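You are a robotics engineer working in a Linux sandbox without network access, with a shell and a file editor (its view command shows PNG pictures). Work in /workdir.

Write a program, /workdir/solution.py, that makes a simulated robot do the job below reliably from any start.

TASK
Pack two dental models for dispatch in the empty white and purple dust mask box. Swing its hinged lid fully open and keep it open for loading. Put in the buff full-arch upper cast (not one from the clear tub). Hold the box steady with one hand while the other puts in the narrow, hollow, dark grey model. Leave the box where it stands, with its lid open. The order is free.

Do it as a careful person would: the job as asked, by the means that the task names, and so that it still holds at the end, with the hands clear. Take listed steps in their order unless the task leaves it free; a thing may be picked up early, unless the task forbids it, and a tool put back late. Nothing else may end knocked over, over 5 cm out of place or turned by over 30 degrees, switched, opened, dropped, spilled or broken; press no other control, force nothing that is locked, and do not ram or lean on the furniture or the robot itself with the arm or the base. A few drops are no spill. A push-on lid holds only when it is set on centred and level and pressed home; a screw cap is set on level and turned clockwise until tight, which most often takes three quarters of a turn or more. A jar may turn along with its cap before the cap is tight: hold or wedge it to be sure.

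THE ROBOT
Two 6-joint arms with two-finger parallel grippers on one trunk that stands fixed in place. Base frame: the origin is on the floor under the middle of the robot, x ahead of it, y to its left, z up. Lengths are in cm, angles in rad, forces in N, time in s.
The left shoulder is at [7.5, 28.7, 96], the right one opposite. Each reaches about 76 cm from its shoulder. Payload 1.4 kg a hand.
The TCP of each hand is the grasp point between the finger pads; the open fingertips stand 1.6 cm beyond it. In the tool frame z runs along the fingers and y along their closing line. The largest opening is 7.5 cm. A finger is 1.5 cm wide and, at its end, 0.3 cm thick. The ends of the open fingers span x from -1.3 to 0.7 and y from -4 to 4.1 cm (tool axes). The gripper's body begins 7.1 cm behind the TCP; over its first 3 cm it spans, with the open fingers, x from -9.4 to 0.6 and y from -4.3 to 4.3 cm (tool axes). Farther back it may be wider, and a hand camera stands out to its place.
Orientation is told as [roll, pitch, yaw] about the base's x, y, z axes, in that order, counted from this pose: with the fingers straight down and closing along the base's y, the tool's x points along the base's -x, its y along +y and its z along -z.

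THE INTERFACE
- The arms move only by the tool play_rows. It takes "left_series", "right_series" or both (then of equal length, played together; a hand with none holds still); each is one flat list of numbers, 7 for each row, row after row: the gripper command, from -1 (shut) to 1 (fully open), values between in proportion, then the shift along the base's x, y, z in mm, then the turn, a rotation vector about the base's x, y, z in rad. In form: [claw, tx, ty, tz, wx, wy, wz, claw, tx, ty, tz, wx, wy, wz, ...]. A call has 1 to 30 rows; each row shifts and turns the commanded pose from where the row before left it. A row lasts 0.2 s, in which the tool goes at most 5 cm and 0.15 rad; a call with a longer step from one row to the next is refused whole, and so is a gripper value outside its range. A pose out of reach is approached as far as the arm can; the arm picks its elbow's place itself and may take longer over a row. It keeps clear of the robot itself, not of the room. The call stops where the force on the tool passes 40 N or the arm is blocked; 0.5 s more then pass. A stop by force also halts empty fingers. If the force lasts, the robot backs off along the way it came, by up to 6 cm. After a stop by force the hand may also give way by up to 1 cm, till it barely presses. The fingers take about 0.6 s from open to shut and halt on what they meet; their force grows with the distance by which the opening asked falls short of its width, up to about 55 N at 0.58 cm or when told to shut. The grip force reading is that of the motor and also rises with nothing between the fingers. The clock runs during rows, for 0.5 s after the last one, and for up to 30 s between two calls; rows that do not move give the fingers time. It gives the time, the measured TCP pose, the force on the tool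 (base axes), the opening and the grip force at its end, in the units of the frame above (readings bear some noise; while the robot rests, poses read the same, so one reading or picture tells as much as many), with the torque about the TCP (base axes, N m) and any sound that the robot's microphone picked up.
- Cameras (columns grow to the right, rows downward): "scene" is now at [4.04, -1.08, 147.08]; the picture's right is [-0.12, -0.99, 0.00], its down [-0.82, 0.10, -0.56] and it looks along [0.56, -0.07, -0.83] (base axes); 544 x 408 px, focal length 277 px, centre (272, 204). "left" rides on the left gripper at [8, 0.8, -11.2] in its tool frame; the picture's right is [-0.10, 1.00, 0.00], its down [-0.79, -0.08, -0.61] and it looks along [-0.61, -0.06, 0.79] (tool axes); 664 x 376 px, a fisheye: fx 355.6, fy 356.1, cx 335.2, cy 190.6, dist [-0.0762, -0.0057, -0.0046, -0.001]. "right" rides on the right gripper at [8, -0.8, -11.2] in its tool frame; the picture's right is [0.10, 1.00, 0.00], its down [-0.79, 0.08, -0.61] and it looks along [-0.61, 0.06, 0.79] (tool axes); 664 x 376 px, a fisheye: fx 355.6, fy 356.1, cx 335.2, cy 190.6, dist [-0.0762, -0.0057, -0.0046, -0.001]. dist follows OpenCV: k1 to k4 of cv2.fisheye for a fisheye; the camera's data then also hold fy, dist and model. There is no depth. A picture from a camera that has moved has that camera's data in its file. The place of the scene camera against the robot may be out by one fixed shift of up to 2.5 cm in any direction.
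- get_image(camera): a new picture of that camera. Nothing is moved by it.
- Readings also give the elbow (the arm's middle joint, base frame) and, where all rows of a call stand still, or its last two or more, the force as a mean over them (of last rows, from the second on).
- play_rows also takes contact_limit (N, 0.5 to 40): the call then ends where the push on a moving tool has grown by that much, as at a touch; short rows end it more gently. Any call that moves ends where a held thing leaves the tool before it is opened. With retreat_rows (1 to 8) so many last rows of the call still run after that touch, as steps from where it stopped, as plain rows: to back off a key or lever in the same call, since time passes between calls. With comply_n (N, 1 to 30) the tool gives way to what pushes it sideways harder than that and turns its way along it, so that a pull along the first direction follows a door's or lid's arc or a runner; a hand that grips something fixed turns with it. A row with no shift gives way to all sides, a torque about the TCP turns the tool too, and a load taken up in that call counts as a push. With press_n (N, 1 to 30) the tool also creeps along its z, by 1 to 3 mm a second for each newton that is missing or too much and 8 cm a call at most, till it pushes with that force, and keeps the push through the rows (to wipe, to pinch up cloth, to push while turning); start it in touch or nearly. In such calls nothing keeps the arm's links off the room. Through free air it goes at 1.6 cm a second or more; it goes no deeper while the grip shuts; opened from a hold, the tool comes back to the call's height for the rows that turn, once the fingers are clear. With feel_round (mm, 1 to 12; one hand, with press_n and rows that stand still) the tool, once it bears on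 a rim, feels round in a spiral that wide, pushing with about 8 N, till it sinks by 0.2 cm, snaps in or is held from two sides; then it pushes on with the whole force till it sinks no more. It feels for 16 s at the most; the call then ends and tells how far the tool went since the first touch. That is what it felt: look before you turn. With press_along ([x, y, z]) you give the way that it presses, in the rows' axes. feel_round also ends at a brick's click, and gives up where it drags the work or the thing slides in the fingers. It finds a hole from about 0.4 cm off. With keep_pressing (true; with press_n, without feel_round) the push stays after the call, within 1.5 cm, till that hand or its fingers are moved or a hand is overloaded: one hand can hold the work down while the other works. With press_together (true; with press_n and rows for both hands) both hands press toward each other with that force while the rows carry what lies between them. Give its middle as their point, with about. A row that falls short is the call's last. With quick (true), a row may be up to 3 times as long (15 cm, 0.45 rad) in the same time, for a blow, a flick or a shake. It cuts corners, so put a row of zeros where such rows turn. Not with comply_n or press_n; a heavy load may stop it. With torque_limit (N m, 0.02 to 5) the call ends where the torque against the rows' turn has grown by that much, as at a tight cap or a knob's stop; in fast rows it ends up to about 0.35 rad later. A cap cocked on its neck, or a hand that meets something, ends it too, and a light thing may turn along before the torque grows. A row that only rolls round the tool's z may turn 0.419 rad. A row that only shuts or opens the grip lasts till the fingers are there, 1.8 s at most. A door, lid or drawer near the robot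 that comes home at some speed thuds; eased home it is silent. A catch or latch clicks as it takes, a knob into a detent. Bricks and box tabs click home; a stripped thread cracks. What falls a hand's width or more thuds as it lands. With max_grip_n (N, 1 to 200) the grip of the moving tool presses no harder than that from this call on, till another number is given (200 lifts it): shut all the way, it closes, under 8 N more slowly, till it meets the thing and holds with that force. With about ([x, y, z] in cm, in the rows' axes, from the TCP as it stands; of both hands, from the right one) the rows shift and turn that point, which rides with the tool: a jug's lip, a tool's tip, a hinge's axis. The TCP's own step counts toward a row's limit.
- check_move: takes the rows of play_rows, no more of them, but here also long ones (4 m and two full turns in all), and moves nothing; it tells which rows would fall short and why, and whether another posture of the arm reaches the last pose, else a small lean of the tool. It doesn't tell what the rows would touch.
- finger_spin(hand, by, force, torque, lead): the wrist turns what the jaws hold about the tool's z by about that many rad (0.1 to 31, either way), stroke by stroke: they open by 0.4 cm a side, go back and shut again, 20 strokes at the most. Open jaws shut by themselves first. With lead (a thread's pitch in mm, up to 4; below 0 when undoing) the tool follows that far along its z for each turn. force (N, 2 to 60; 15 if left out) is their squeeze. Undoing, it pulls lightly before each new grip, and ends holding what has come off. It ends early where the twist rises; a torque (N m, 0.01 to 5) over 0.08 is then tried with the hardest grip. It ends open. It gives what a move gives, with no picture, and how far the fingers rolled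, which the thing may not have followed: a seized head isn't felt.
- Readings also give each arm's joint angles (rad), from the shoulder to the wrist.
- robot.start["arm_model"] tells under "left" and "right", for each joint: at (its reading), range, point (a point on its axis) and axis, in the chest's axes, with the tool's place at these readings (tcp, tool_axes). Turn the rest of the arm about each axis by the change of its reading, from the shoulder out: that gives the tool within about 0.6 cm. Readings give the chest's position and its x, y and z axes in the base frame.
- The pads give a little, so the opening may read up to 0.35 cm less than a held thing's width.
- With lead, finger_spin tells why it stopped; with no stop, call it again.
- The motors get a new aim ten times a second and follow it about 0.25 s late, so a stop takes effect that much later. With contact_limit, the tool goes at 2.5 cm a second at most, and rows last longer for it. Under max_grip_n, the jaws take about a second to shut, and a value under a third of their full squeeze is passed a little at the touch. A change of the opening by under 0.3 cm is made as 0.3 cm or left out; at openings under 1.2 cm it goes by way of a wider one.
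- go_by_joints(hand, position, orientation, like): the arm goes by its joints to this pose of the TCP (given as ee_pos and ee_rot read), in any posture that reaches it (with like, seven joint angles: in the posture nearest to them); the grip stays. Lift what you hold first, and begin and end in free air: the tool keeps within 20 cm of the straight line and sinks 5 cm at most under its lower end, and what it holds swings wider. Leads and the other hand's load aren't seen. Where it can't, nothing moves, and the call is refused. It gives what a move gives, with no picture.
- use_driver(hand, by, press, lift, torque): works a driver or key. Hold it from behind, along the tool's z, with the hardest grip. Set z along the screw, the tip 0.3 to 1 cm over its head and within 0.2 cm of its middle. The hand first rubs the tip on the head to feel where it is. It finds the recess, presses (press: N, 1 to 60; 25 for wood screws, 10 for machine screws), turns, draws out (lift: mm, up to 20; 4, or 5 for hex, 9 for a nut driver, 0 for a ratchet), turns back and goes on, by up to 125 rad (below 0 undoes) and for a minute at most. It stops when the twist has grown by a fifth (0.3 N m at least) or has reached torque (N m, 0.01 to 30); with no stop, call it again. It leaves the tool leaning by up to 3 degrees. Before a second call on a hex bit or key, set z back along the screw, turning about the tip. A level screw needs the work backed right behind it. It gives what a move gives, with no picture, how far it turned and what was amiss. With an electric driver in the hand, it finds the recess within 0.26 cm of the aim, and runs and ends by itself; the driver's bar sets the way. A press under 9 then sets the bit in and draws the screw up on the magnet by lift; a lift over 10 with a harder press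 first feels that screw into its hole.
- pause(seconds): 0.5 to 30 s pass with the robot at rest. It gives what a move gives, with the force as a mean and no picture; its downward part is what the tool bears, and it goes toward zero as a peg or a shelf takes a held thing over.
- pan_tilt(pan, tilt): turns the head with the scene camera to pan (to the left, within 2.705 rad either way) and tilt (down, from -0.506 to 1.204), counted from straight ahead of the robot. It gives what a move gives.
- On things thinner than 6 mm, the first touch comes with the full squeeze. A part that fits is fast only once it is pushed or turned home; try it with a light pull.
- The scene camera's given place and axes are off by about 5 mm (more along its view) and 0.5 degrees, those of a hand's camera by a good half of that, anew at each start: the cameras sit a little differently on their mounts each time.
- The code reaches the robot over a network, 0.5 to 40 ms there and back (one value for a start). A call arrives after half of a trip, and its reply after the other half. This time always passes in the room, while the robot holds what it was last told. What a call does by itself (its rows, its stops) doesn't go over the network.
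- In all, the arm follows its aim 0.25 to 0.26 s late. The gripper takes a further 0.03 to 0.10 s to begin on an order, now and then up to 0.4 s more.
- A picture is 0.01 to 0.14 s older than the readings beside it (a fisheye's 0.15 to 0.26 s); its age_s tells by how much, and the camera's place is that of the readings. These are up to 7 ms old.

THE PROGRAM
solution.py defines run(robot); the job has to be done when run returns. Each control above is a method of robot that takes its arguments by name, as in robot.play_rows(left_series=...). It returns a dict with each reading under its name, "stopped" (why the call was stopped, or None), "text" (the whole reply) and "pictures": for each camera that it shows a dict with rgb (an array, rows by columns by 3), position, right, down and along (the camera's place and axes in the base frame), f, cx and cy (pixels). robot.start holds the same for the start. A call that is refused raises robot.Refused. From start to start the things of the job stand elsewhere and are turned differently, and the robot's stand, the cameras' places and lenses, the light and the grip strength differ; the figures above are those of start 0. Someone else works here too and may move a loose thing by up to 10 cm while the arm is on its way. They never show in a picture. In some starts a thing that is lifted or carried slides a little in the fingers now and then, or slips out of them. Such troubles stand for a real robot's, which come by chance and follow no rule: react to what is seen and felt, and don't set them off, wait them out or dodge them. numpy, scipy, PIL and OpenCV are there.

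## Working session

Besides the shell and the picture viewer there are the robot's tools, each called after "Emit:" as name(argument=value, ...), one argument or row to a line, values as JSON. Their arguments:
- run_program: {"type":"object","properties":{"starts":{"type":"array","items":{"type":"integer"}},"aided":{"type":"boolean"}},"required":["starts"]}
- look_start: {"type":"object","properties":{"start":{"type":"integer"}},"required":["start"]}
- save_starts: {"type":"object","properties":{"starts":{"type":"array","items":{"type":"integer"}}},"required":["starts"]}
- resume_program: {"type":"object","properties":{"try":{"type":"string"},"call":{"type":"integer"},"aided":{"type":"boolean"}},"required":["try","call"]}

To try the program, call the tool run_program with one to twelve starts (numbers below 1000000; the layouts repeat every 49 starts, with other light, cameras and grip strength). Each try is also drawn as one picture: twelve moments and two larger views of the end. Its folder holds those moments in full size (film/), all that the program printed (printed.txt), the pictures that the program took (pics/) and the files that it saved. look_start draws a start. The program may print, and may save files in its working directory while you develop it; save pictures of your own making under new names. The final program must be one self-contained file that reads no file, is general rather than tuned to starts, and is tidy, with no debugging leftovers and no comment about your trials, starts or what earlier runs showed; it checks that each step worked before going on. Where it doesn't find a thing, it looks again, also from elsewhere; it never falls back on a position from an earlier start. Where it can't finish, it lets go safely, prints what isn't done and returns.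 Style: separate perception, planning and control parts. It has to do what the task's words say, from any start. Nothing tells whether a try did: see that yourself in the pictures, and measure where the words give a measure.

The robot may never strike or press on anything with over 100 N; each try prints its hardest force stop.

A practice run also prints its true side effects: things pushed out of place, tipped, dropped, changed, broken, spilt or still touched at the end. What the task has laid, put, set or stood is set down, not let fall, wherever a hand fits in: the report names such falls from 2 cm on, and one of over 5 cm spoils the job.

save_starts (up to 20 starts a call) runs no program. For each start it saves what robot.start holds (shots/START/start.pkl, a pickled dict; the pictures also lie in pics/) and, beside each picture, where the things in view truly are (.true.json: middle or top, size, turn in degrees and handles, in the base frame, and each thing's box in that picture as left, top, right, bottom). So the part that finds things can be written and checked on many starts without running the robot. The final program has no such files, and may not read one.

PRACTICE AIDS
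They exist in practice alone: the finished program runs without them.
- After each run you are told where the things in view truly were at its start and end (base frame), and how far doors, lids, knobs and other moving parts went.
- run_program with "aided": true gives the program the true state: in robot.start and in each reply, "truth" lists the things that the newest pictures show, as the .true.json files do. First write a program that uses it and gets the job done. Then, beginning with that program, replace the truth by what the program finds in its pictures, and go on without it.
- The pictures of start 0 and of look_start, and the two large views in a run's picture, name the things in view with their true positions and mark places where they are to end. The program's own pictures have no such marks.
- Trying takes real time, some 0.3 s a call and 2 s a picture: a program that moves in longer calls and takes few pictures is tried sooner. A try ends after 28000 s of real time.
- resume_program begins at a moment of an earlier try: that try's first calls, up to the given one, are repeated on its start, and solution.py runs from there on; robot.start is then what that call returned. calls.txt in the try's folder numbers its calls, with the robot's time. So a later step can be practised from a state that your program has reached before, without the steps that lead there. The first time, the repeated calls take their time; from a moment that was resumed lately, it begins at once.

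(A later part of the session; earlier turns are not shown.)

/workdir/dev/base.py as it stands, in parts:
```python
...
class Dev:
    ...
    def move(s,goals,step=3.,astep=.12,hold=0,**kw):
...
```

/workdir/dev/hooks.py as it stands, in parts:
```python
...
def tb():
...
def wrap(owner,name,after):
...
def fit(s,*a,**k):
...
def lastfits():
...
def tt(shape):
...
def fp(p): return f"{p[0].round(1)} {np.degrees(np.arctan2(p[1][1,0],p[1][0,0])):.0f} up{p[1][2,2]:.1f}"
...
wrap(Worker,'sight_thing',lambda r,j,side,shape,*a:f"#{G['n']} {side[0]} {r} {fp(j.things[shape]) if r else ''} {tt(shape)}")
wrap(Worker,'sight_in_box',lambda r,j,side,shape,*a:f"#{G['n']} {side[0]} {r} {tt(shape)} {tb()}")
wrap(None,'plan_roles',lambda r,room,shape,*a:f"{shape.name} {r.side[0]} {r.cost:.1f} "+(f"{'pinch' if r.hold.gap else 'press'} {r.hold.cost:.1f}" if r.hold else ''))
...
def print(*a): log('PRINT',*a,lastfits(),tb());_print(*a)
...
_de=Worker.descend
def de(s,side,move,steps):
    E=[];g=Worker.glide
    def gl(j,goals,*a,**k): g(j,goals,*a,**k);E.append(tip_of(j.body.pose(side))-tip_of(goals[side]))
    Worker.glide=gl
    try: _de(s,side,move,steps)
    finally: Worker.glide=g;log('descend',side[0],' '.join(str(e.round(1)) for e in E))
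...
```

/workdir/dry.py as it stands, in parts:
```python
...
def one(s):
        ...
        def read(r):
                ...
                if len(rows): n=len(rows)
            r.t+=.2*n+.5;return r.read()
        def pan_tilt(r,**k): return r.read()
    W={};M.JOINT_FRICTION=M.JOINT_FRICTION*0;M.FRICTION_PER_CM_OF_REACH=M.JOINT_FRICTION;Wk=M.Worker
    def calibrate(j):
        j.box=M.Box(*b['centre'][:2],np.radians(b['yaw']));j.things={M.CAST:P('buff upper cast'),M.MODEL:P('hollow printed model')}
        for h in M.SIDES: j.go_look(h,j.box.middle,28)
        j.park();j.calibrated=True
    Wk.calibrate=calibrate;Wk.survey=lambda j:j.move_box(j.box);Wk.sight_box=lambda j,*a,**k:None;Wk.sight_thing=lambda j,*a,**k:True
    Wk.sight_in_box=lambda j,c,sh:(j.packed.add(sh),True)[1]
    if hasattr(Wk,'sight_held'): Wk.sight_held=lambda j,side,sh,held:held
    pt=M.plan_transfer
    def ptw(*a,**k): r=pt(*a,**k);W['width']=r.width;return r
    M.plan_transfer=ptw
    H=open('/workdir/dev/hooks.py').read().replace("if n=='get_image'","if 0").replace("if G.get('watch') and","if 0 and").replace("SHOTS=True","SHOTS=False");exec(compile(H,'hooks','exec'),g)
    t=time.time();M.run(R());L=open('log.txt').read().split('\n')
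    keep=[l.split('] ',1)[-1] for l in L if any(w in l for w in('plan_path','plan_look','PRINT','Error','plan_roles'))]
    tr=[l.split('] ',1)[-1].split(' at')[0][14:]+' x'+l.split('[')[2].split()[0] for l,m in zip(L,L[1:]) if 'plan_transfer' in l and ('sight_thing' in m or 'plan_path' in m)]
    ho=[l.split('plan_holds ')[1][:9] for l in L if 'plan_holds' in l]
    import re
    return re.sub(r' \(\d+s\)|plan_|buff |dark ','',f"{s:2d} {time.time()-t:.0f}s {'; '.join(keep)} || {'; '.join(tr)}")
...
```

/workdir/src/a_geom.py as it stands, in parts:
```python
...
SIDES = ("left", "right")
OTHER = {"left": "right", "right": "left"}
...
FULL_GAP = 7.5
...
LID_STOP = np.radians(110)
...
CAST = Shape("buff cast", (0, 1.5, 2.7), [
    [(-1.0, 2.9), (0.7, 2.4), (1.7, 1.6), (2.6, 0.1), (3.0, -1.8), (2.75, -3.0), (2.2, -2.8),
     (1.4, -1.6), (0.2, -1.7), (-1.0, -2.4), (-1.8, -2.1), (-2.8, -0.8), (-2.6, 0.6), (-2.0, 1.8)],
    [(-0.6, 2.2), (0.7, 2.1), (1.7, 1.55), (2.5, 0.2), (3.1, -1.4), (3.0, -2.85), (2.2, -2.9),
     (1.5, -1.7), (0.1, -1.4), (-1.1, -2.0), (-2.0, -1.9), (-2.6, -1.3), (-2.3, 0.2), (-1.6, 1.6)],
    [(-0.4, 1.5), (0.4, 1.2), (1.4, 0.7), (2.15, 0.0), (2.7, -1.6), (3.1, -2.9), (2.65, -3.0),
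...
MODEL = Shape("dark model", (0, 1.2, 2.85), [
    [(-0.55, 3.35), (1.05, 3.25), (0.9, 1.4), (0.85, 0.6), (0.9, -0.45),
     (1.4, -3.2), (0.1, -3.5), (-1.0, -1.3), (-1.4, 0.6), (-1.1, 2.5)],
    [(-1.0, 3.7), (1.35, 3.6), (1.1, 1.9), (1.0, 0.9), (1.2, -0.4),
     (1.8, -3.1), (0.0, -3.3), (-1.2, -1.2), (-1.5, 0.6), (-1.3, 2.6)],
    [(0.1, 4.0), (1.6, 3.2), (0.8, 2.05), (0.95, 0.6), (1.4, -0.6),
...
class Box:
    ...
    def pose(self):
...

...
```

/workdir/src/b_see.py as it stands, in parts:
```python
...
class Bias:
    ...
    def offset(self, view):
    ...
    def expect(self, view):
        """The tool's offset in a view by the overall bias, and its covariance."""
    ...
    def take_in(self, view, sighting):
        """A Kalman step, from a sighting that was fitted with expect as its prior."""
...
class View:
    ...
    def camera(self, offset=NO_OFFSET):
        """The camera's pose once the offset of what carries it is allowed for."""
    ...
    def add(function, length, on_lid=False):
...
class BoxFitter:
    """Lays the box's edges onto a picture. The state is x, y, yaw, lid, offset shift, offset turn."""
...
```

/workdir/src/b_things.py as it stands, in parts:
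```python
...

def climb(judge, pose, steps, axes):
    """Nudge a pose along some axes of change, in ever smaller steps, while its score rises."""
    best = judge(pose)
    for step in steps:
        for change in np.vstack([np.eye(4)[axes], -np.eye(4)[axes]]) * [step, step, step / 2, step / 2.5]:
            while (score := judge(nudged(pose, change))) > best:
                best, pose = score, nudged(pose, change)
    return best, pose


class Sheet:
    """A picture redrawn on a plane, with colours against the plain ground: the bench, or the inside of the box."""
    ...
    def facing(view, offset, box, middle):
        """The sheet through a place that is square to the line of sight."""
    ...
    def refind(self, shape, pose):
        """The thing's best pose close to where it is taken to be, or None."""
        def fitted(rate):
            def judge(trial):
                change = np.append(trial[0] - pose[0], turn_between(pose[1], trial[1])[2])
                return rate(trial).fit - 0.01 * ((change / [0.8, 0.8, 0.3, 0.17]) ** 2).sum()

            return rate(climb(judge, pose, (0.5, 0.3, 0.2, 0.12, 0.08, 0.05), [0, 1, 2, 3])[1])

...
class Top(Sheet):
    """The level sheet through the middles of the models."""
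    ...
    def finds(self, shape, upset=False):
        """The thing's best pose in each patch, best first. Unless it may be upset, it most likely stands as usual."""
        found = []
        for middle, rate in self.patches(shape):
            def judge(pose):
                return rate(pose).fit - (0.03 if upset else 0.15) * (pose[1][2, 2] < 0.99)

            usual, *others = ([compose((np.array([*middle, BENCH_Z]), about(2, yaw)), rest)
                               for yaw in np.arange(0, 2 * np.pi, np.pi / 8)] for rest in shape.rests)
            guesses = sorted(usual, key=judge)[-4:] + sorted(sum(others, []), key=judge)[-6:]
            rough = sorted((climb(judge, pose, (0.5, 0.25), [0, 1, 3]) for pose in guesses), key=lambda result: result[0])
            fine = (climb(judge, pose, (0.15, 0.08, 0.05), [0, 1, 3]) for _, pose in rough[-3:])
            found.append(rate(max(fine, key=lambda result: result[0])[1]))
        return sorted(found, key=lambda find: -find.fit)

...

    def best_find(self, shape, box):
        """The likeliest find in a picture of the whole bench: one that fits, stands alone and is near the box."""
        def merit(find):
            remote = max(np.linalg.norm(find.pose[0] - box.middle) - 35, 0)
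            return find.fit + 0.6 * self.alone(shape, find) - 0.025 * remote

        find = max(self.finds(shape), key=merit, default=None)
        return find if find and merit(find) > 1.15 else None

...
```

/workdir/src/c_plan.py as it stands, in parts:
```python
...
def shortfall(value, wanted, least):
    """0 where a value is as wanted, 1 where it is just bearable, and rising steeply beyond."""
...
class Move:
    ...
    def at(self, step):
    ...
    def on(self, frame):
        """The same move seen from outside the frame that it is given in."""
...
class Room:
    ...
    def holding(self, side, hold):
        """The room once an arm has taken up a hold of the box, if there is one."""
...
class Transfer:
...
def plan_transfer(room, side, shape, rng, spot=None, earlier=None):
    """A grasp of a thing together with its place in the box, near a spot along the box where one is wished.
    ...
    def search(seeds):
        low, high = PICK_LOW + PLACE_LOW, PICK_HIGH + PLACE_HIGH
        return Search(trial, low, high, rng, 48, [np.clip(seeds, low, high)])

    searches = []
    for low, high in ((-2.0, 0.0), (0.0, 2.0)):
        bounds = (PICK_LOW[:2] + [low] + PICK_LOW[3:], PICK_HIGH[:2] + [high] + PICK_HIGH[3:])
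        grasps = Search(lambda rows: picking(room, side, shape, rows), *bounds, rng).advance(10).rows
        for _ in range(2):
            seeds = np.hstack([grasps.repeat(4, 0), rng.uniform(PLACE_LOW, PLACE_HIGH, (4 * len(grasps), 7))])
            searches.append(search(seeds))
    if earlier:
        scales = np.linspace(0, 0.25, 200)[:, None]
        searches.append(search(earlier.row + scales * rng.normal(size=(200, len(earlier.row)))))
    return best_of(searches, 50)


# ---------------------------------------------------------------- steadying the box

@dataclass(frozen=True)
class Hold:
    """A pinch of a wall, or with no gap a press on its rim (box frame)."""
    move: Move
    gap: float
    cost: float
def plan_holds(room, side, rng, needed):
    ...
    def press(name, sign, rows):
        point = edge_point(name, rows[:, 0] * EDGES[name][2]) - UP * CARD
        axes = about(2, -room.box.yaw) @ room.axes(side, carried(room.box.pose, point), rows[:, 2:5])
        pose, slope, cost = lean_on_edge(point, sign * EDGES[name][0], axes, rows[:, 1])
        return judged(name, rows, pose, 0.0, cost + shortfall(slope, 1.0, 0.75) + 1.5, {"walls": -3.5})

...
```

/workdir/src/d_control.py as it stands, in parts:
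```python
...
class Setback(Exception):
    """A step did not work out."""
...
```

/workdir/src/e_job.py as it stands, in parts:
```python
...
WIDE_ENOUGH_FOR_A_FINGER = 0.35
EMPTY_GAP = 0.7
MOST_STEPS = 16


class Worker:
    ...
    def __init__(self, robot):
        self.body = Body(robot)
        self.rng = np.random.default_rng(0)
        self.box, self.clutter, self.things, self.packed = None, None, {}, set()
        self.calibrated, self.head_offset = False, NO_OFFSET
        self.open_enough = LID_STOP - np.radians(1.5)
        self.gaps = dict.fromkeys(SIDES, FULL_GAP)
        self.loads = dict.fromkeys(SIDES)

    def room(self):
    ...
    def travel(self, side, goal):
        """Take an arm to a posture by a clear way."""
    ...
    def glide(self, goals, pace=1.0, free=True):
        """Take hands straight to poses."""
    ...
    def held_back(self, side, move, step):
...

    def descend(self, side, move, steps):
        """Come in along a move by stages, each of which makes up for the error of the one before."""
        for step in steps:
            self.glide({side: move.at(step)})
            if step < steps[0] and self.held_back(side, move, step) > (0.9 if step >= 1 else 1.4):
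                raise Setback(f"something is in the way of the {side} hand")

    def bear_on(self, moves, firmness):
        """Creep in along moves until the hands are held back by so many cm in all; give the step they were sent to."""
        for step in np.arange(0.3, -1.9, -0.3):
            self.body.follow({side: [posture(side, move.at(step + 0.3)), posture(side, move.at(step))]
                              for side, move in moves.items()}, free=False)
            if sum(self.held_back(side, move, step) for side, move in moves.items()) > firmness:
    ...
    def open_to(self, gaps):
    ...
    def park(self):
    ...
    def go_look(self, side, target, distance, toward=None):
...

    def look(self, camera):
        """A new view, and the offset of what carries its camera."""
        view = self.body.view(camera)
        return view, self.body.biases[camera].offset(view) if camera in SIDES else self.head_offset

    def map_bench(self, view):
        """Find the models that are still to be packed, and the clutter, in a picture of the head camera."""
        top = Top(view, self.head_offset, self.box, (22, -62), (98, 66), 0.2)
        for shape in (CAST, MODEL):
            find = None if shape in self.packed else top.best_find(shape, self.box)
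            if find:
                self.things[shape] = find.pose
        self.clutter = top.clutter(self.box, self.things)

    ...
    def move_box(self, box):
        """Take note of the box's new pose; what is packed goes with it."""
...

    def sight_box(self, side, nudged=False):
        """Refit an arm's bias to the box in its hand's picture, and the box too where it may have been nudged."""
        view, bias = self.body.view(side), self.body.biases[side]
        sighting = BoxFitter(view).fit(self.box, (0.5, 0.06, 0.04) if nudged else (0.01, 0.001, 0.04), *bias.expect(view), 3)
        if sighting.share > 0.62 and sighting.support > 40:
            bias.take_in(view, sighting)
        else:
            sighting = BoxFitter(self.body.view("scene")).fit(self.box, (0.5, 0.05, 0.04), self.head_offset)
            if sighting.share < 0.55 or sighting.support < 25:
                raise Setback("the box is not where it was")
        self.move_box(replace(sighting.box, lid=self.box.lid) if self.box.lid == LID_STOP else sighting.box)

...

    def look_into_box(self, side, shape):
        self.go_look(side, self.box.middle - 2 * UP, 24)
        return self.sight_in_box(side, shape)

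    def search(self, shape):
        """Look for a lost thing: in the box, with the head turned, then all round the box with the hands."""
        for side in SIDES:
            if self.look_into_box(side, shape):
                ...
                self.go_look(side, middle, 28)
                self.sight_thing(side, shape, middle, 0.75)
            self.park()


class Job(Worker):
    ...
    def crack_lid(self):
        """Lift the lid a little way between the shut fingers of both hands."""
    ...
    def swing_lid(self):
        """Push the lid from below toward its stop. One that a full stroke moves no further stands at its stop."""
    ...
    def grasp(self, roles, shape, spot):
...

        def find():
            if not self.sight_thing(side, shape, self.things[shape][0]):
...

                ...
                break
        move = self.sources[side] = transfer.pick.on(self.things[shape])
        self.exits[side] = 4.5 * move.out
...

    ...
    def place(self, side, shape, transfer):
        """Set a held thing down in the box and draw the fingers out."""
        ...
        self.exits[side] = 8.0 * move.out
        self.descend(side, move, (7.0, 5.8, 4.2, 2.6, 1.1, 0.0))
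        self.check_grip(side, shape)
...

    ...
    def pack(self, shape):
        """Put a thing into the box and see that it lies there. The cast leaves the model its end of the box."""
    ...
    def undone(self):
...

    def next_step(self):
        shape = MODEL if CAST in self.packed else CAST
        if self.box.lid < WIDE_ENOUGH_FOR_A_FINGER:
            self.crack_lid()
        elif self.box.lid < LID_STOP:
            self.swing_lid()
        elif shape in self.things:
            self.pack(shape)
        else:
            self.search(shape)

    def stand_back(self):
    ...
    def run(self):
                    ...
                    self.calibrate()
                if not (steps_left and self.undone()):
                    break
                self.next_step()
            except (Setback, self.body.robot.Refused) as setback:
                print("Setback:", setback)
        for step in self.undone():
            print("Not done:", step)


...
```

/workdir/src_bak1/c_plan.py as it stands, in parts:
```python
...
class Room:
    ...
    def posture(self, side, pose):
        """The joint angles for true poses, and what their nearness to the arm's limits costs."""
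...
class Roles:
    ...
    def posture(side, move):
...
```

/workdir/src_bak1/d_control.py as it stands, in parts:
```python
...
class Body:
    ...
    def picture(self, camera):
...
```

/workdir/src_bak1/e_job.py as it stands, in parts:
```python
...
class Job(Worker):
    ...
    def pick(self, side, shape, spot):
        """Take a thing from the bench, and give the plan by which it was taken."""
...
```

View /workdir/v/a.png

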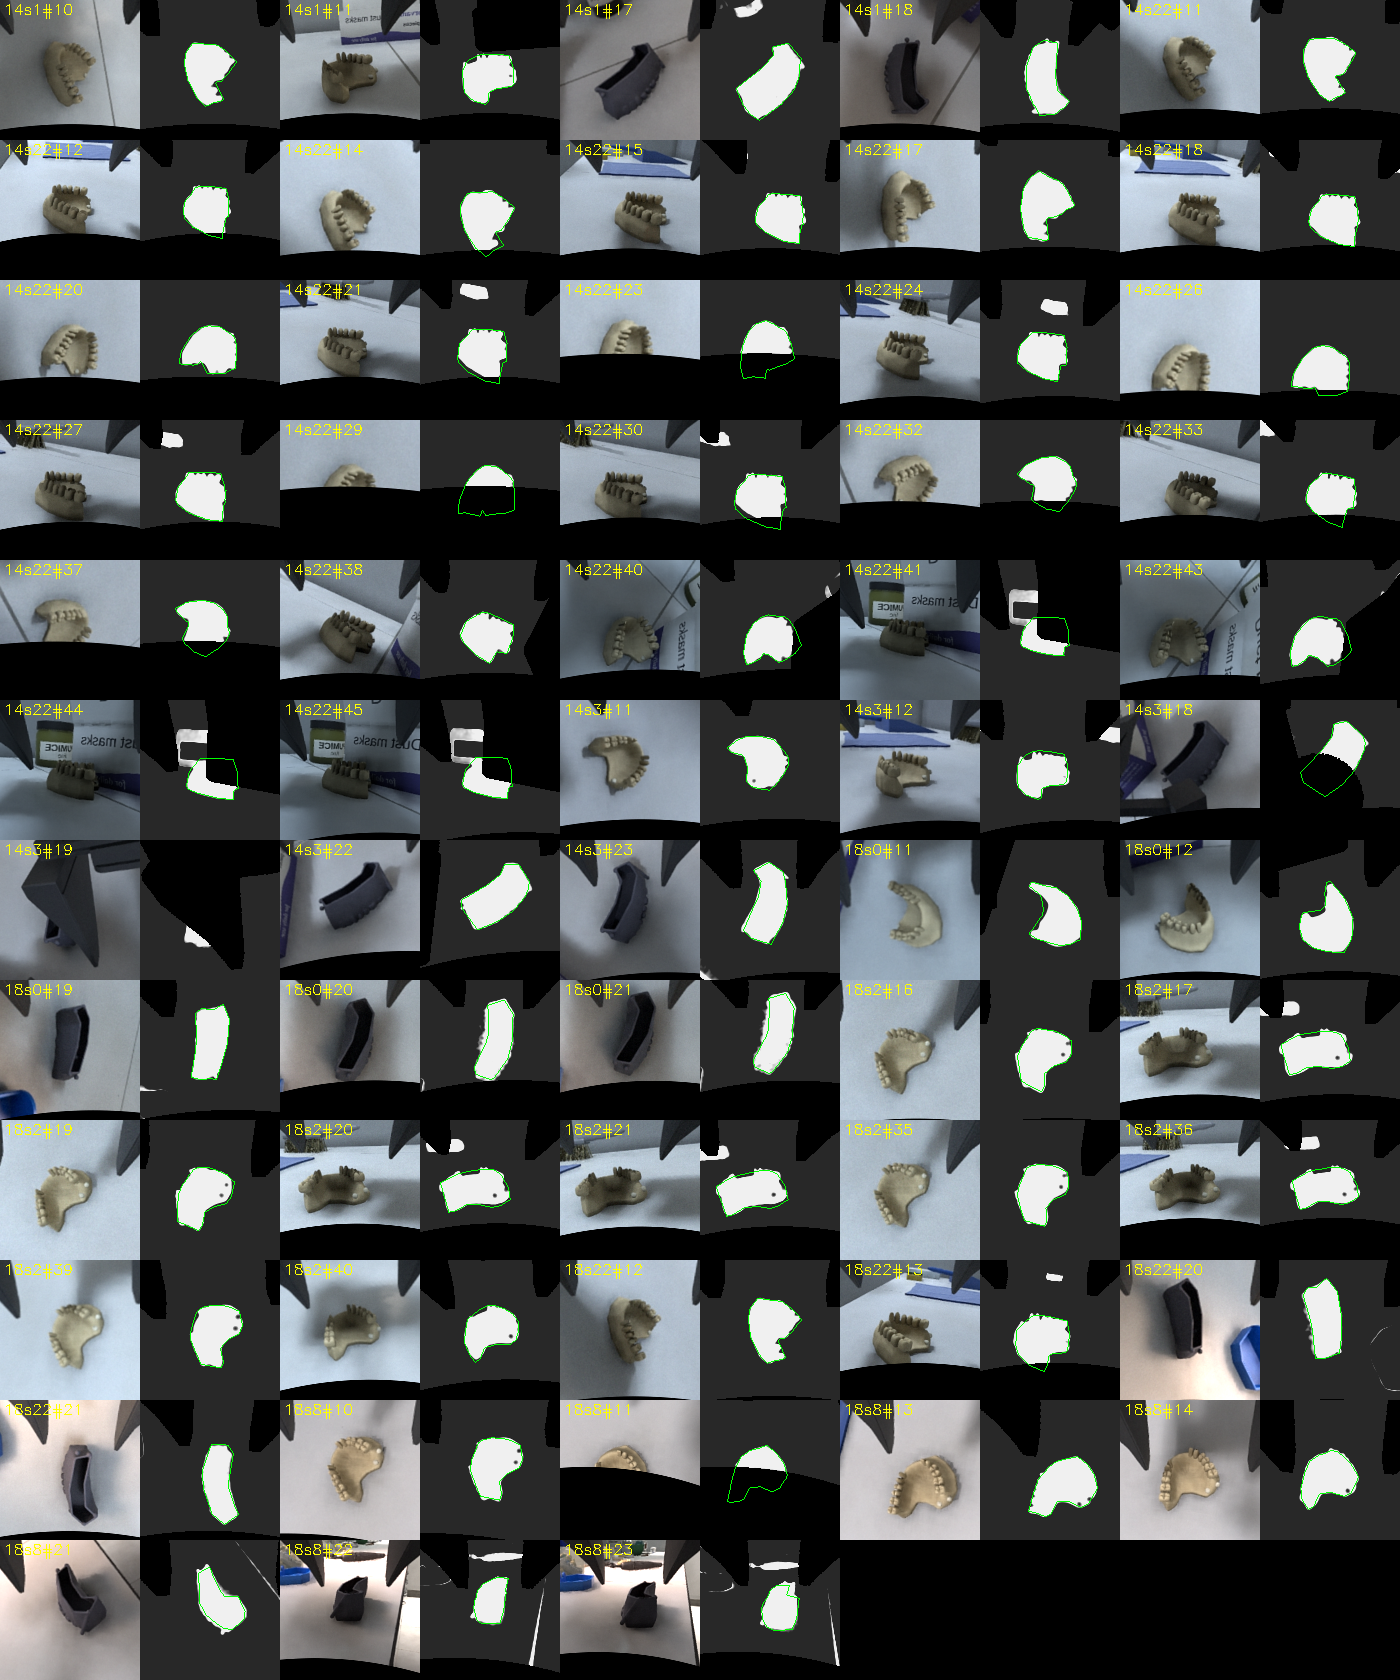

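```bash
cd /workdir && python - <<'EOF'
p='/workdir/src/b_things.py';s=open(p).read()
s=s.replace('''def climb(judge, pose, steps, axes):
    """Nudge a pose along some axes of change, in ever smaller steps, while its score rises."""
    best = judge(pose)
    for step in steps:
        for change in np.vstack([np.eye(4)[axes], -np.eye(4)[axes]]) * [step, step, step / 2, step / 2.5]:
''','''def climb(judge, pose, steps, ways=np.eye(3)[:2]):
    """Shift a pose along some ways and turn it, in ever smaller steps, while its score rises."""
    best, changes = judge(pose), block_diag(ways, 0.4)
    for step in steps:
        for change in step * np.vstack([changes, -changes]):
''')
s=s.replace("[0.8, 0.8, 0.3, 0.17]","[0.8, 0.8, 0.3, 0.09]")
s=s.replace("climb(judge, pose, (0.5, 0.3, 0.2, 0.12, 0.08, 0.05), [0, 1, 2, 3])[1])","climb(judge, pose, (0.5, 0.3, 0.2, 0.12, 0.08, 0.05), self.to_plane[1] * [[1], [1], [3]])[1])")
s=s.replace(", [0, 1, 3])",")")
open(p,'w').write(s)

p='/workdir/src/c_plan.py';s=open(p).read()
s=s.replace("shortfall(slope, 1.0, 0.75) + 1.5,","shortfall(slope, 1.0, 0.75) + 5,")
open(p,'w').write(s)

p='/workdir/src/e_job.py';s=open(p).read()
a=s.index('    def sight_box(self');b=s.index('    def look_into_box')
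s=s[:a]+'''    def fit_bias(self, side, view, spread=(0.01, 0.001, 0.04)):
        """Refit an arm's bias to the box in its hand's picture. Gives the sighting if the picture bears it out."""
        bias = self.body.biases[side]
        sighting = BoxFitter(view).fit(self.box, spread, *bias.expect(view), 3)
        if sighting.share < 0.62 or sighting.support < 40:
            return None
        bias.take_in(view, sighting)
        return sighting

    def sight_box(self, side, nudged=False):
        """Measure a hand against the box, which may have been nudged; where its camera can't tell, ask the head."""
        sighting = self.fit_bias(side, self.body.view(side), (0.5, 0.06, 0.04) if nudged else (0.01, 0.001, 0.04))
        if not sighting:
            sighting = BoxFitter(self.body.view("scene")).fit(self.box, (0.5, 0.05, 0.04), self.head_offset)
            if sighting.share < 0.55 or sighting.support < 25:
                raise Setback("the box is not where it was")
        self.move_box(replace(sighting.box, lid=LID_STOP) if self.box.lid == LID_STOP else sighting.box)

    def sight_thing(self, side, shape, middle, least_fit=0.68):
        """Whether a hand's camera sees a thing on the bench round a place."""
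        top = Top(*self.look(side), self.box, middle[:2] - 20, middle[:2] + 20, 0.12)
        finds = [find for find in top.finds(shape, shape in self.handled)
                 if find.fit > least_fit and find.in_sight > 0.55 and np.linalg.norm(find.pose[0] - middle) < 15]
        if finds:
            self.things[shape] = finds[0].pose
        return bool(finds)

    def sight_closely(self, side, shape):
        """Whether a hand that is about to take a thing sees it where it should be."""
        find = Sheet.facing(*self.look(side), self.box, self.things[shape][0]).refind(shape, self.things[shape])
        if not find or find.fit < 0.68 or find.in_sight < 0.5:
            return False
        self.things[shape] = find.pose
        return True

    def sight_in_box(self, side, shape):
        """Whether a hand's camera sees a thing lie in the box."""
        view, middle = self.body.view(side), self.box.middle[:2]
        self.fit_bias(side, view)
        finds = Top(view, self.body.biases[side].offset(view), self.box, middle - 18, middle + 18, 0.12, True).finds(shape, True)
        if not finds or finds[0].fit < 0.4:
            return False
        if shape not in self.things or (finds[0].fit > 0.8 and finds[0].in_sight > 0.5):
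            self.things[shape] = finds[0].pose
        self.packed.add(shape)
        return True

'''+s[b:]
s=s.replace('''        self.box, self.clutter, self.things, self.packed = None, None, {}, set()
''','''        self.box, self.clutter, self.things = None, None, {}
        self.handled, self.packed, self.lost = set(), set(), set()
''')
s=s.replace('''    def look(self, camera):
        """A new view, and the offset of what carries its camera."""
        view = self.body.view(camera)
        return view, self.body.biases[camera].offset(view) if camera in SIDES else self.head_offset
''','''    def look(self, side):
        """A new view of a hand's camera, and the hand's offset in it."""
        view = self.body.view(side)
        return view, self.body.biases[side].offset(view)
''')
s=s.replace("top.best_find(shape, self.box)","top.best_find(shape, self.box, shape in self.handled)")
s=s.replace('''                self.sight_thing(side, shape, middle, 0.75)
            self.park()
''','''                self.sight_thing(side, shape, middle, 0.75)
            self.park()
        self.lost.add(shape)
''')
s=s.replace('''        """Come in along a move by stages, each of which makes up for the error of the one before."""
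        for step in steps:
            self.glide({side: move.at(step)})
            if step < steps[0] and self.held_back(side, move, step) > (0.9 if step >= 1 else 1.4):
                raise Setback(f"something is in the way of the {side} hand")
''','''        """Come in along a move by stages, each of which makes up for the error of the one before.

        The hand may be held up within near cm of the move's end.
        """
        for step in steps:
            self.glide({side: move.at(step)})
            if step < steps[0] and self.held_back(side, move, step) > 0.9:
                if self.held_back(side, move, 0.0) > near:
                    raise Setback(f"something is in the way of the {side} hand")
                break
''').replace("def descend(self, side, move, steps):","def descend(self, side, move, steps, near=1.4):")
s=s.replace("self.descend(side, move, (7.0, 5.8, 4.2, 2.6, 1.1, 0.0))","self.descend(side, move, (7.0, 5.8, 4.2, 2.6, 1.1, 0.0), np.clip(GREATEST_FALL - transfer.fall, 1.0, 2.6))")
s=s.replace("EMPTY_GAP = 0.7\n","EMPTY_GAP = 0.7\nGREATEST_FALL = 4.5\n")
a=s.index("        def find():");b=s.index("        move = self.sources[side] = transfer.pick")
s=s[:a].rstrip('\n')+'''
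        for _ in range(2):
            self.open_to({side: FULL_GAP})
            self.go_look(side, expected, 22)
            if not self.sight_thing(side, shape, expected):
                del self.things[shape]
                raise Setback(f"the {shape.name} is not to be seen where it was")
            if np.linalg.norm(self.things[shape][0] - expected) > 4.5:
                raise Setback(f"the {shape.name} has been moved")
            transfer = plan_transfer(self.room().holding(OTHER[side], roles.hold), side, shape, self.rng, spot, transfer)
            self.open_to({side: shape.gap})
            self.travel(side, posture(side, transfer.pick.on(self.things[shape]).at(4.8)))
            if self.sight_closely(side, shape):
                break
        self.handled.add(shape)
'''+s[b:]
s=s.replace('''    def next_step(self):
        shape = MODEL if CAST in self.packed else CAST
        if self.box.lid < WIDE_ENOUGH_FOR_A_FINGER:
            self.crack_lid()
        elif self.box.lid < LID_STOP:
            self.swing_lid()
        elif shape in self.things:
            self.pack(shape)
        else:
            self.search(shape)
''','''    def next_step(self):
        """The step that is due, or None."""
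        if self.box.lid < LID_STOP:
            return self.crack_lid if self.box.lid < WIDE_ENOUGH_FOR_A_FINGER else self.swing_lid
        for shape in (CAST, MODEL):
            if shape in self.things and shape not in self.packed:
                return partial(self.pack, shape)
            if shape not in self.packed | self.lost:
                return partial(self.search, shape)
        return None
''')
s=s.replace('''                if not (steps_left and self.undone()):
                    break
                self.next_step()
''','''                step = self.next_step()
                if not (step and steps_left):
                    break
                step()
''')
s=s.replace('''        for step in self.undone():
            print("Not done:", step)''','''        for part in self.undone():
            print("Not done:", part)''')
open(p,'w').write(s)
p='/workdir/src/b_things.py';s=open(p).read()
s=s.replace("def best_find(self, shape, box):","def best_find(self, shape, box, upset):").replace("max(self.finds(shape), key=merit","max(self.finds(shape, upset), key=merit")
open(p,'w').write(s)
p='/workdir/dev/hooks.py';s=open(p).read()
s=s.replace("def de(s,side,move,steps):","def de(s,side,move,*steps):").replace("_de(s,side,move,steps)","_de(s,side,move,*steps)")
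s=s.replace("wrap(Worker,'sight_in_box',lambda r,j,side,shape,*a:f\"#{G['n']} {side[0]} {r} {tt(shape)} {tb()}\")","wrap(Worker,'sight_closely',lambda r,j,side,shape,*a:f\"#{G['n']} {side[0]} {r} {fp(j.things[shape]) if r else ''} {tt(shape)}\")\nwrap(Worker,'sight_in_box',lambda r,j,side,shape,*a:f\"#{G['n']} {side[0]} {r} {fp(j.things[shape]) if r else ''} {tt(shape)} {tb()} {lastfits()}\")")
open(p,'w').write(s)
p='/workdir/dry.py';s=open(p).read()
s=s.replace("Wk.sight_thing=lambda j,*a,**k:True","Wk.sight_thing=lambda j,*a,**k:True;Wk.sight_closely=lambda j,*a,**k:True").replace("'sight_thing' in m or","'sight_closely' in m or")
open(p,'w').write(s)
EOF
export OMP_NUM_THREADS=1 OPENBLAS_NUM_THREADS=1; python t_re.py 018 | cut -c1-120 | tail -21; cat t_p3.py; python tab.py | head -42
```

```text
018_start0 #21 dark el78 d18 from [0.2 0.9 0. ] y10 -> f0.84 s1.00 [ 0.1 -0.4 0.4] y2 | top f0.83 [ 0.1 -0.7 0. ] y-2 u1
018_start2 #16 buff el44 d22 from [-0.4 0.4 0. ] y6 -> f0.93 s1.00 [ 0.1 -0.5 0.3] y3 | top f0.92 [ 0.4 -0.6 0. ] y4 u1.
018_start2 #17 buff el18 d17 from [0.7 0.2 0. ] y-7 -> f0.88 s1.00 [ 0.2 -0.9 0.4] y-1 | top f0.78 [ 1.6 -1. 0. ] y13 u1
018_start2 #19 buff el42 d23 from [-0.2 0.6 0. ] y-4 -> f0.94 s1.00 [ 0.5 -0.4 0.2] y1 | top f0.93 [ 0.6 -0.5 0. ] y3 u1
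018_start2 #20 buff el19 d16 from [-0.2 0.7 0. ] y2 -> f0.89 s1.00 [-0. -0.4 0.5] y5 | top f0.79 [ 1.2 -0.9 0. ] y12 u1.
018_start2 #21 buff el18 d16 from [0.2 0.9 0. ] y10 -> f0.86 s1.00 [ 0.3 -0.4 0.4] y11 | top f0.77 [ 1.7 -0.8 0. ] y17 u
018_start2 #35 buff el47 d23 from [-0.7 0.5 0. ] y4 -> f0.93 s1.00 [ 0.6 -0.4 0.3] y3 | top f0.92 [ 1. -0.5 0. ] y6 u1.0
018_start2 #36 buff el20 d16 from [-0.7 -0.2 0. ] y-1 -> f0.89 s1.00 [ 0.3 -0.6 0.4] y1 | top f0.78 [ 1.3 -0.7 0. ] y16 
018_start2 #39 buff el48 d23 from [0. 0.2 0. ] y-5 -> f0.92 s1.00 [0.1 0.6 0. ] y-2 | top f0.92 [0.1 0.6 0. ] y-1 u1.0
018_start2 #40 buff el37 d18 from [-0.7 -0.6 0. ] y4 -> f0.91 s1.00 [ 0.2 0.2 -0.1] y1 | top f0.90 [-0. -0. 0.] y-1 u1.0
018_start22 #12 buff el48 d23 from [-0. 0.6 0. ] y4 -> f0.93 s1.00 [ 0.2 -0.4 0.2] y3 | top f0.94 [ 0.2 -0.6 0. ] y2 u1.
018_start22 #13 buff el25 d15 from [ 1.1 -1.8 0. ] y0 -> f0.92 s0.95 [ 0.2 -1. -0.2] y0 | top f0.91 [ 0.2 -0.6 0. ] y3 u
018_start22 #20 dark el46 d23 from [-0.2 0.7 0. ] y2 -> f0.94 s1.00 [-0.5 -0.1 0.1] y1 | top f0.94 [-0.5 -0.2 0. ] y1 u1
018_start22 #21 dark el73 d20 from [0.2 0.9 0. ] y10 -> f0.94 s1.00 [-0.2 -0.3 0.1] y-1 | top f0.93 [-0.2 -0.3 0. ] y-1 
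018_start8 #10 buff el50 d23 from [-0.7 -0.4 0. ] y2 -> f0.94 s1.00 [0.2 0.3 0.2] y-1 | top f0.94 [0.3 0.4 0. ] y3 u1.0
018_start8 #11 buff el78 d17 from [0. 0.8 0. ] y-3 -> f0.87 s0.36 [-0.1 -0.3 0.1] y-6 | top f0.87 [-0.1 -0.3 0. ] y-4 u1
018_start8 #13 buff el62 d22 from [ 1.1 -1.8 0. ] y0 -> f0.95 s1.00 [ 0.2 -0.2 -0.2] y-1 | top f0.95 [ 0.1 -0.1 0. ] y-2
018_start8 #14 buff el58 d19 from [ 0.4 -0.6 0. ] y-17 -> f0.92 s1.00 [ 0.2 -0.7 0.2] y-6 | top f0.95 [ 0.4 -0.6 0. ] y-
018_start8 #21 dark el48 d23 from [0.2 0.9 0. ] y10 -> f0.89 s1.00 [-0.5 1.4 0.6] y1 | top f0.87 [-0.4 1.9 0. ] y-3 u1.0
018_start8 #22 dark el21 d19 from [-0.8 -0.7 0. ] y-4 -> f0.86 s1.00 [-0.3 0.4 0.8] y-4 | top f0.85 [0.9 4.1 0. ] y3 u1.
018_start8 #23 dark el19 d17 from [0.3 0.1 0. ] y-13 -> f0.80 s1.00 [-0.1 0.8 0.5] y-6 | top f0.87 [0.4 3.9 0. ] y1 u1.0
from t_plan import *
def one(a):
    s,=a;rng=np.random.default_rng(s);t=time.time();r=room_of(s,LID_STOP);o=''
    for sh,h,rr in ((CAST,'right',r),(CAST,'left',r),(MODEL,'left',r.without(CAST)),(MODEL,'right',r.without(CAST))):
        c=plan_transfer(rr,h,sh,rng);o+=f'{sh.name[0]}{h[0]} {c.cost:5.1f} f{c.fall:.1f} x{compose(c.place.pose,c.held)[0][0]:+.0f} | '
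    return f'{s:2d} {o} {time.time()-t:.0f}s'
if __name__=='__main__':
    print('\n'.join(Pool(2).map(one,[(int(s),) for s in sys.argv[1:]],1)))
0 box [63.0, -5.0, 77.4] y156 [18.5, 9.2, 6.8] hdir 66 | cast [55.6, -20.5, 75.4] y138 [6.3, 6.0, 2.8] | mod [64.1, 18.3, 75.4] y158 [3.8, 7.8, 2.9] pan [-0.124, 0.976] 96.0
1 box [61.9, -0.2, 77.4] y-90 [18.5, 9.2, 6.8] hdir 180 | cast [37.8, -6.8, 75.4] y-133 [6.3, 6.0, 2.8] | mod [56.9, 14.9, 75.4] y-53 [3.8, 7.8, 2.9] pan [0.314, 0.906] 96.01
2 box [69.5, 4.8, 77.4] y-49 [18.5, 9.2, 6.8] hdir -139 | cast [49.8, -21.4, 75.4] y-114 [6.3, 6.0, 2.8] | mod [54.4, 6.0, 75.4] y-166 [3.8, 7.8, 2.9] pan [0.024, 0.953] 95.99
3 box [60.4, -3.8, 77.4] y175 [18.5, 9.2, 6.8] hdir 85 | cast [47.4, -22.2, 75.4] y160 [6.3, 6.0, 2.8] | mod [46.3, 7.2, 75.4] y-23 [3.8, 7.8, 2.9] pan [0.138, 1.068] 95.99
4 box [63.3, 2.4, 77.4] y-131 [18.5, 9.2, 6.8] hdir 139 | cast [41.3, -9.7, 75.4] y178 [6.3, 6.0, 2.8] | mod [40.3, 19.6, 75.4] y-86 [3.8, 7.8, 2.9] pan [0.195, 1.014] 95.98
5 box [59.4, -3.4, 77.4] y35 [18.5, 9.2, 6.8] hdir -56 | cast [40.2, -14.5, 75.4] y-138 [6.3, 6.0, 2.8] | mod [42.5, 24.2, 75.4] y168 [3.8, 7.8, 2.9] pan [0.0, 1.1] 96.01
6 box [61.0, -2.7, 77.4] y87 [18.5, 9.2, 6.8] hdir -3 | cast [51.6, -27.2, 75.4] y-168 [6.3, 6.0, 2.8] | mod [37.7, 13.6, 75.4] y41 [3.8, 7.8, 2.9] pan [0.133, 0.824] 95.99
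7 box [55.9, -1.0, 77.4] y-110 [18.5, 9.2, 6.8] hdir 160 | cast [47.0, -28.9, 75.4] y163 [6.3, 6.0, 2.8] | mod [66.6, 15.6, 75.4] y144 [3.8, 7.8, 2.9] pan [0.005, 0.853] 96.0
8 box [50.7, 1.8, 77.4] y53 [18.5, 9.2, 6.8] hdir -37 | cast [51.9, -26.5, 75.4] y-104 [6.3, 6.0, 2.8] | mod [35.1, 18.4, 75.4] y166 [3.8, 7.8, 2.9] pan [-0.29, 1.164] 96.0
9 box [51.9, 1.9, 77.4] y-45 [18.5, 9.2, 6.8] hdir -134 | cast [41.7, -13.8, 75.4] y-1 [6.3, 6.0, 2.8] | mod [39.6, 23.8, 75.4] y4 [3.8, 7.8, 2.9] pan [-0.047, 0.899] 96.01
10 box [68.9, 1.1, 77.4] y93 [18.5, 9.2, 6.8] hdir 3 | cast [49.3, -6.6, 75.4] y-1 [6.3, 6.0, 2.8] | mod [48.8, 11.3, 75.4] y138 [3.8, 7.8, 2.9] pan [-0.176, 0.946] 96.01
11 box [67.0, 8.6, 77.4] y81 [18.5, 9.2, 6.8] hdir -9 | cast [46.1, -14.1, 75.4] y113 [6.3, 6.0, 2.8] | mod [48.7, 22.6, 75.4] y172 [3.8, 7.8, 2.9] pan [-0.216, 0.827] 95.99
12 box [62.9, -4.1, 77.4] y33 [18.5, 9.2, 6.8] hdir -57 | cast [44.8, -15.9, 75.4] y-65 [6.3, 6.0, 2.8] | mod [42.4, 9.5, 75.4] y-120 [3.8, 7.8, 2.9] pan [0.126, 0.949] 96.0
13 box [58.5, -2.1, 77.4] y-146 [18.5, 9.2, 6.8] hdir 123 | cast [41.7, -28.2, 75.4] y-17 [6.3, 6.0, 2.8] | mod [39.9, 15.5, 75.4] y44 [3.8, 7.8, 2.9] pan [-0.033, 0.93] 96.0
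14 box [65.9, 0.5, 77.4] y-51 [18.5, 9.2, 6.8] hdir -141 | cast [52.3, -28.6, 75.4] y-40 [6.3, 6.0, 2.8] | mod [56.1, 16.6, 75.4] y138 [3.8, 7.8, 2.9] pan [-0.073, 1.018] 95.99
15 box [57.8, 8.6, 77.4] y116 [18.5, 9.2, 6.8] hdir 26 | cast [42.4, -7.8, 75.4] y-130 [6.3, 6.0, 2.8] | mod [42.5, 13.9, 75.4] y88 [3.8, 7.8, 2.9] pan [0.398, 1.091] 96.0
16 box [59.0, 3.6, 77.4] y-59 [18.5, 9.2, 6.8] hdir -148 | cast [57.4, -11.9, 75.4] y-9 [6.3, 6.0, 2.8] | mod [43.0, 14.6, 75.4] y-43 [3.8, 7.8, 2.9] pan [0.122, 1.089] 95.99
17 box [61.5, 0.2, 77.4] y39 [18.5, 9.2, 6.8] hdir -51 | cast [45.1, -9.2, 75.4] y40 [6.3, 6.0, 2.8] | mod [41.4, 13.5, 75.4] y75 [3.8, 7.8, 2.9] pan [0.101, 1.134] 95.99
18 box [58.1, 12.4, 77.4] y-65 [18.5, 9.2, 6.8] hdir -156 | cast [45.0, -25.7, 75.4] y-14 [6.3, 6.0, 2.8] | mod [34.8, 14.0, 75.4] y-11 [3.8, 7.8, 2.9] pan [0.059, 1.056] 96.01
19 box [64.0, -4.4, 77.4] y121 [18.5, 9.2, 6.8] hdir 32 | cast [47.3, -26.5, 75.4] y-153 [6.3, 6.0, 2.8] | mod [52.2, 11.8, 75.4] y-169 [3.8, 7.8, 2.9] pan [-0.302, 0.831] 96.01
20 box [49.8, -5.8, 77.4] y-50 [18.5, 9.2, 6.8] hdir -140 | cast [40.6, -28.6, 75.4] y-92 [6.3, 6.0, 2.8] | mod [45.2, 13.7, 75.4] y-77 [3.8, 7.8, 2.9] pan [-0.475, 1.127] 96.01
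21 box [48.1, -3.7, 77.4] y-155 [18.5, 9.2, 6.8] hdir 114 | cast [47.5, -18.3, 75.4] y-94 [6.3, 6.0, 2.8] | mod [38.1, 14.3, 75.4] y-43 [3.8, 7.8, 2.9] pan [-0.131, 0.915] 96.0
22 box [64.1, 7.5, 77.4] y160 [18.5, 9.2, 6.8] hdir 70 | cast [50.0, -11.7, 75.4] y122 [6.3, 6.0, 2.8] | mod [48.5, 27.4, 75.4] y176 [3.8, 7.8, 2.9] pan [0.25, 1.035] 95.99
23 box [55.8, -4.3, 77.4] y-118 [18.5, 9.2, 6.8] hdir 152 | cast [38.2, -17.7, 75.4] y-79 [6.3, 6.0, 2.8] | mod [41.7, 11.1, 75.4] y-62 [3.8, 7.8, 2.9] pan [0.059, 1.159] 96.0
24 box [65.4, 2.3, 77.4] y66 [18.5, 9.2, 6.8] hdir -24 | cast [53.3, -30.1, 75.4] y29 [6.3, 6.0, 2.8] | mod [55.5, 18.1, 75.4] y-172 [3.8, 7.8, 2.9] pan [0.108, 1.004] 96.01
25 box [51.7, 6.4, 77.4] y-58 [18.5, 9.2, 6.8] hdir -148 | cast [37.1, -26.0, 75.4] y-142 [6.3, 6.0, 2.8] | mod [35.1, 15.1, 75.4] y127 [3.8, 7.8, 2.9] pan [-0.052, 0.977] 95.98
26 box [57.8, -4.4, 77.4] y-176 [18.5, 9.2, 6.8] hdir 94 | cast [60.4, -26.5, 75.4] y-49 [6.3, 6.0, 2.8] | mod [49.8, 10.4, 75.4] y-130 [3.8, 7.8, 2.9] pan [-0.44, 1.031] 95.99
27 box [59.8, 3.7, 77.4] y-131 [18.5, 9.2, 6.8] hdir 139 | cast [34.1, -7.7, 75.4] y-129 [6.3, 6.0, 2.8] | mod [41.2, 5.5, 75.4] y76 [3.8, 7.8, 2.9] pan [-0.106, 1.061] 96.01
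28 box [61.0, 4.0, 77.4] y-90 [18.5, 9.2, 6.8] hdir 180 | cast [39.0, -7.7, 75.4] y-5 [6.3, 6.0, 2.8] | mod [43.3, 26.1, 75.4] y135 [3.8, 7.8, 2.9] pan [0.372, 0.88] 96.0
29 box [50.1, 1.5, 77.4] y-81 [18.5, 9.2, 6.8] hdir -171 | cast [47.7, -31.7, 75.4] y9 [6.3, 6.0, 2.8] | mod [58.3, 19.6, 75.4] y-86 [3.8, 7.8, 2.9] pan [0.101, 1.011] 95.99
30 box [60.7, 4.8, 77.4] y-90 [18.5, 9.2, 6.8] hdir 180 | cast [41.5, -4.9, 75.4] y79 [6.3, 6.0, 2.8] | mod [43.9, 25.0, 75.4] y-116 [3.8, 7.8, 2.9] pan [-0.103, 0.92] 95.99
31 box [59.3, 6.5, 77.4] y-78 [18.5, 9.2, 6.8] hdir -167 | cast [47.7, -27.4, 75.4] y153 [6.3, 6.0, 2.8] | mod [39.4, 13.9, 75.4] y105 [3.8, 7.8, 2.9] pan [-0.063, 0.89] 96.02
32 box [49.6, -3.4, 77.4] y96 [18.5, 9.2, 6.8] hdir 6 | cast [52.1, -25.2, 75.4] y-64 [6.3, 6.0, 2.8] | mod [35.3, 10.2, 75.4] y94 [3.8, 7.8, 2.9] pan [0.009, 1.052] 96.01
33 box [69.2, 6.5, 77.4] y-55 [18.5, 9.2, 6.8] hdir -145 | cast [56.1, -20.5, 75.4] y18 [6.3, 6.0, 2.8] | mod [46.4, 10.0, 75.4] y-85 [3.8, 7.8, 2.9] pan [-0.241, 0.998] 95.99
34 box [69.0, -3.4, 77.4] y-31 [18.5, 9.2, 6.8] hdir -122 | cast [45.2, -18.2, 75.4] y111 [6.3, 6.0, 2.8] | mod [51.5, 12.0, 75.4] y163 [3.8, 7.8, 2.9] pan [0.229, 0.771] 96.01
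35 box [56.5, -2.8, 77.4] y-39 [18.5, 9.2, 6.8] hdir -129 | cast [63.9, -20.7, 75.4] y60 [6.3, 6.0, 2.8] | mod [48.3, 16.5, 75.4] y12 [3.8, 7.8, 2.9] pan [-0.298, 0.923] 96.01
36 box [61.9, -0.1, 77.4] y61 [18.5, 9.2, 6.8] hdir -29 | cast [50.1, -28.3, 75.4] y26 [6.3, 6.0, 2.8] | mod [38.1, 11.7, 75.4] y71 [3.8, 7.8, 2.9] pan [-0.525, 1.201] 96.01
37 box [51.8, 1.7, 77.4] y104 [18.5, 9.2, 6.8] hdir 14 | cast [47.1, -30.6, 75.4] y-177 [6.3, 6.0, 2.8] | mod [44.5, 24.0, 75.4] y95 [3.8, 7.8, 2.9] pan [-0.229, 1.19] 96.01
38 box [64.1, 7.2, 77.4] y0 [18.5, 9.2, 6.8] hdir -90 | cast [47.9, -11.4, 75.4] y133 [6.3, 6.0, 2.8] | mod [55.2, 17.8, 75.4] y-112 [3.8, 7.8, 2.9] pan [-0.007, 0.796] 95.99
39 box [56.7, -1.2, 77.4] y-103 [18.5, 9.2, 6.8] hdir 167 | cast [35.3, -12.7, 75.4] y-108 [6.3, 6.0, 2.8] | mod [36.6, 20.0, 75.4] y46 [3.8, 7.8, 2.9] pan [0.288, 0.899] 96.0
dust mask box lid 40 None
buff upper cast 40 [6.3, 6.0, 2.8]
```

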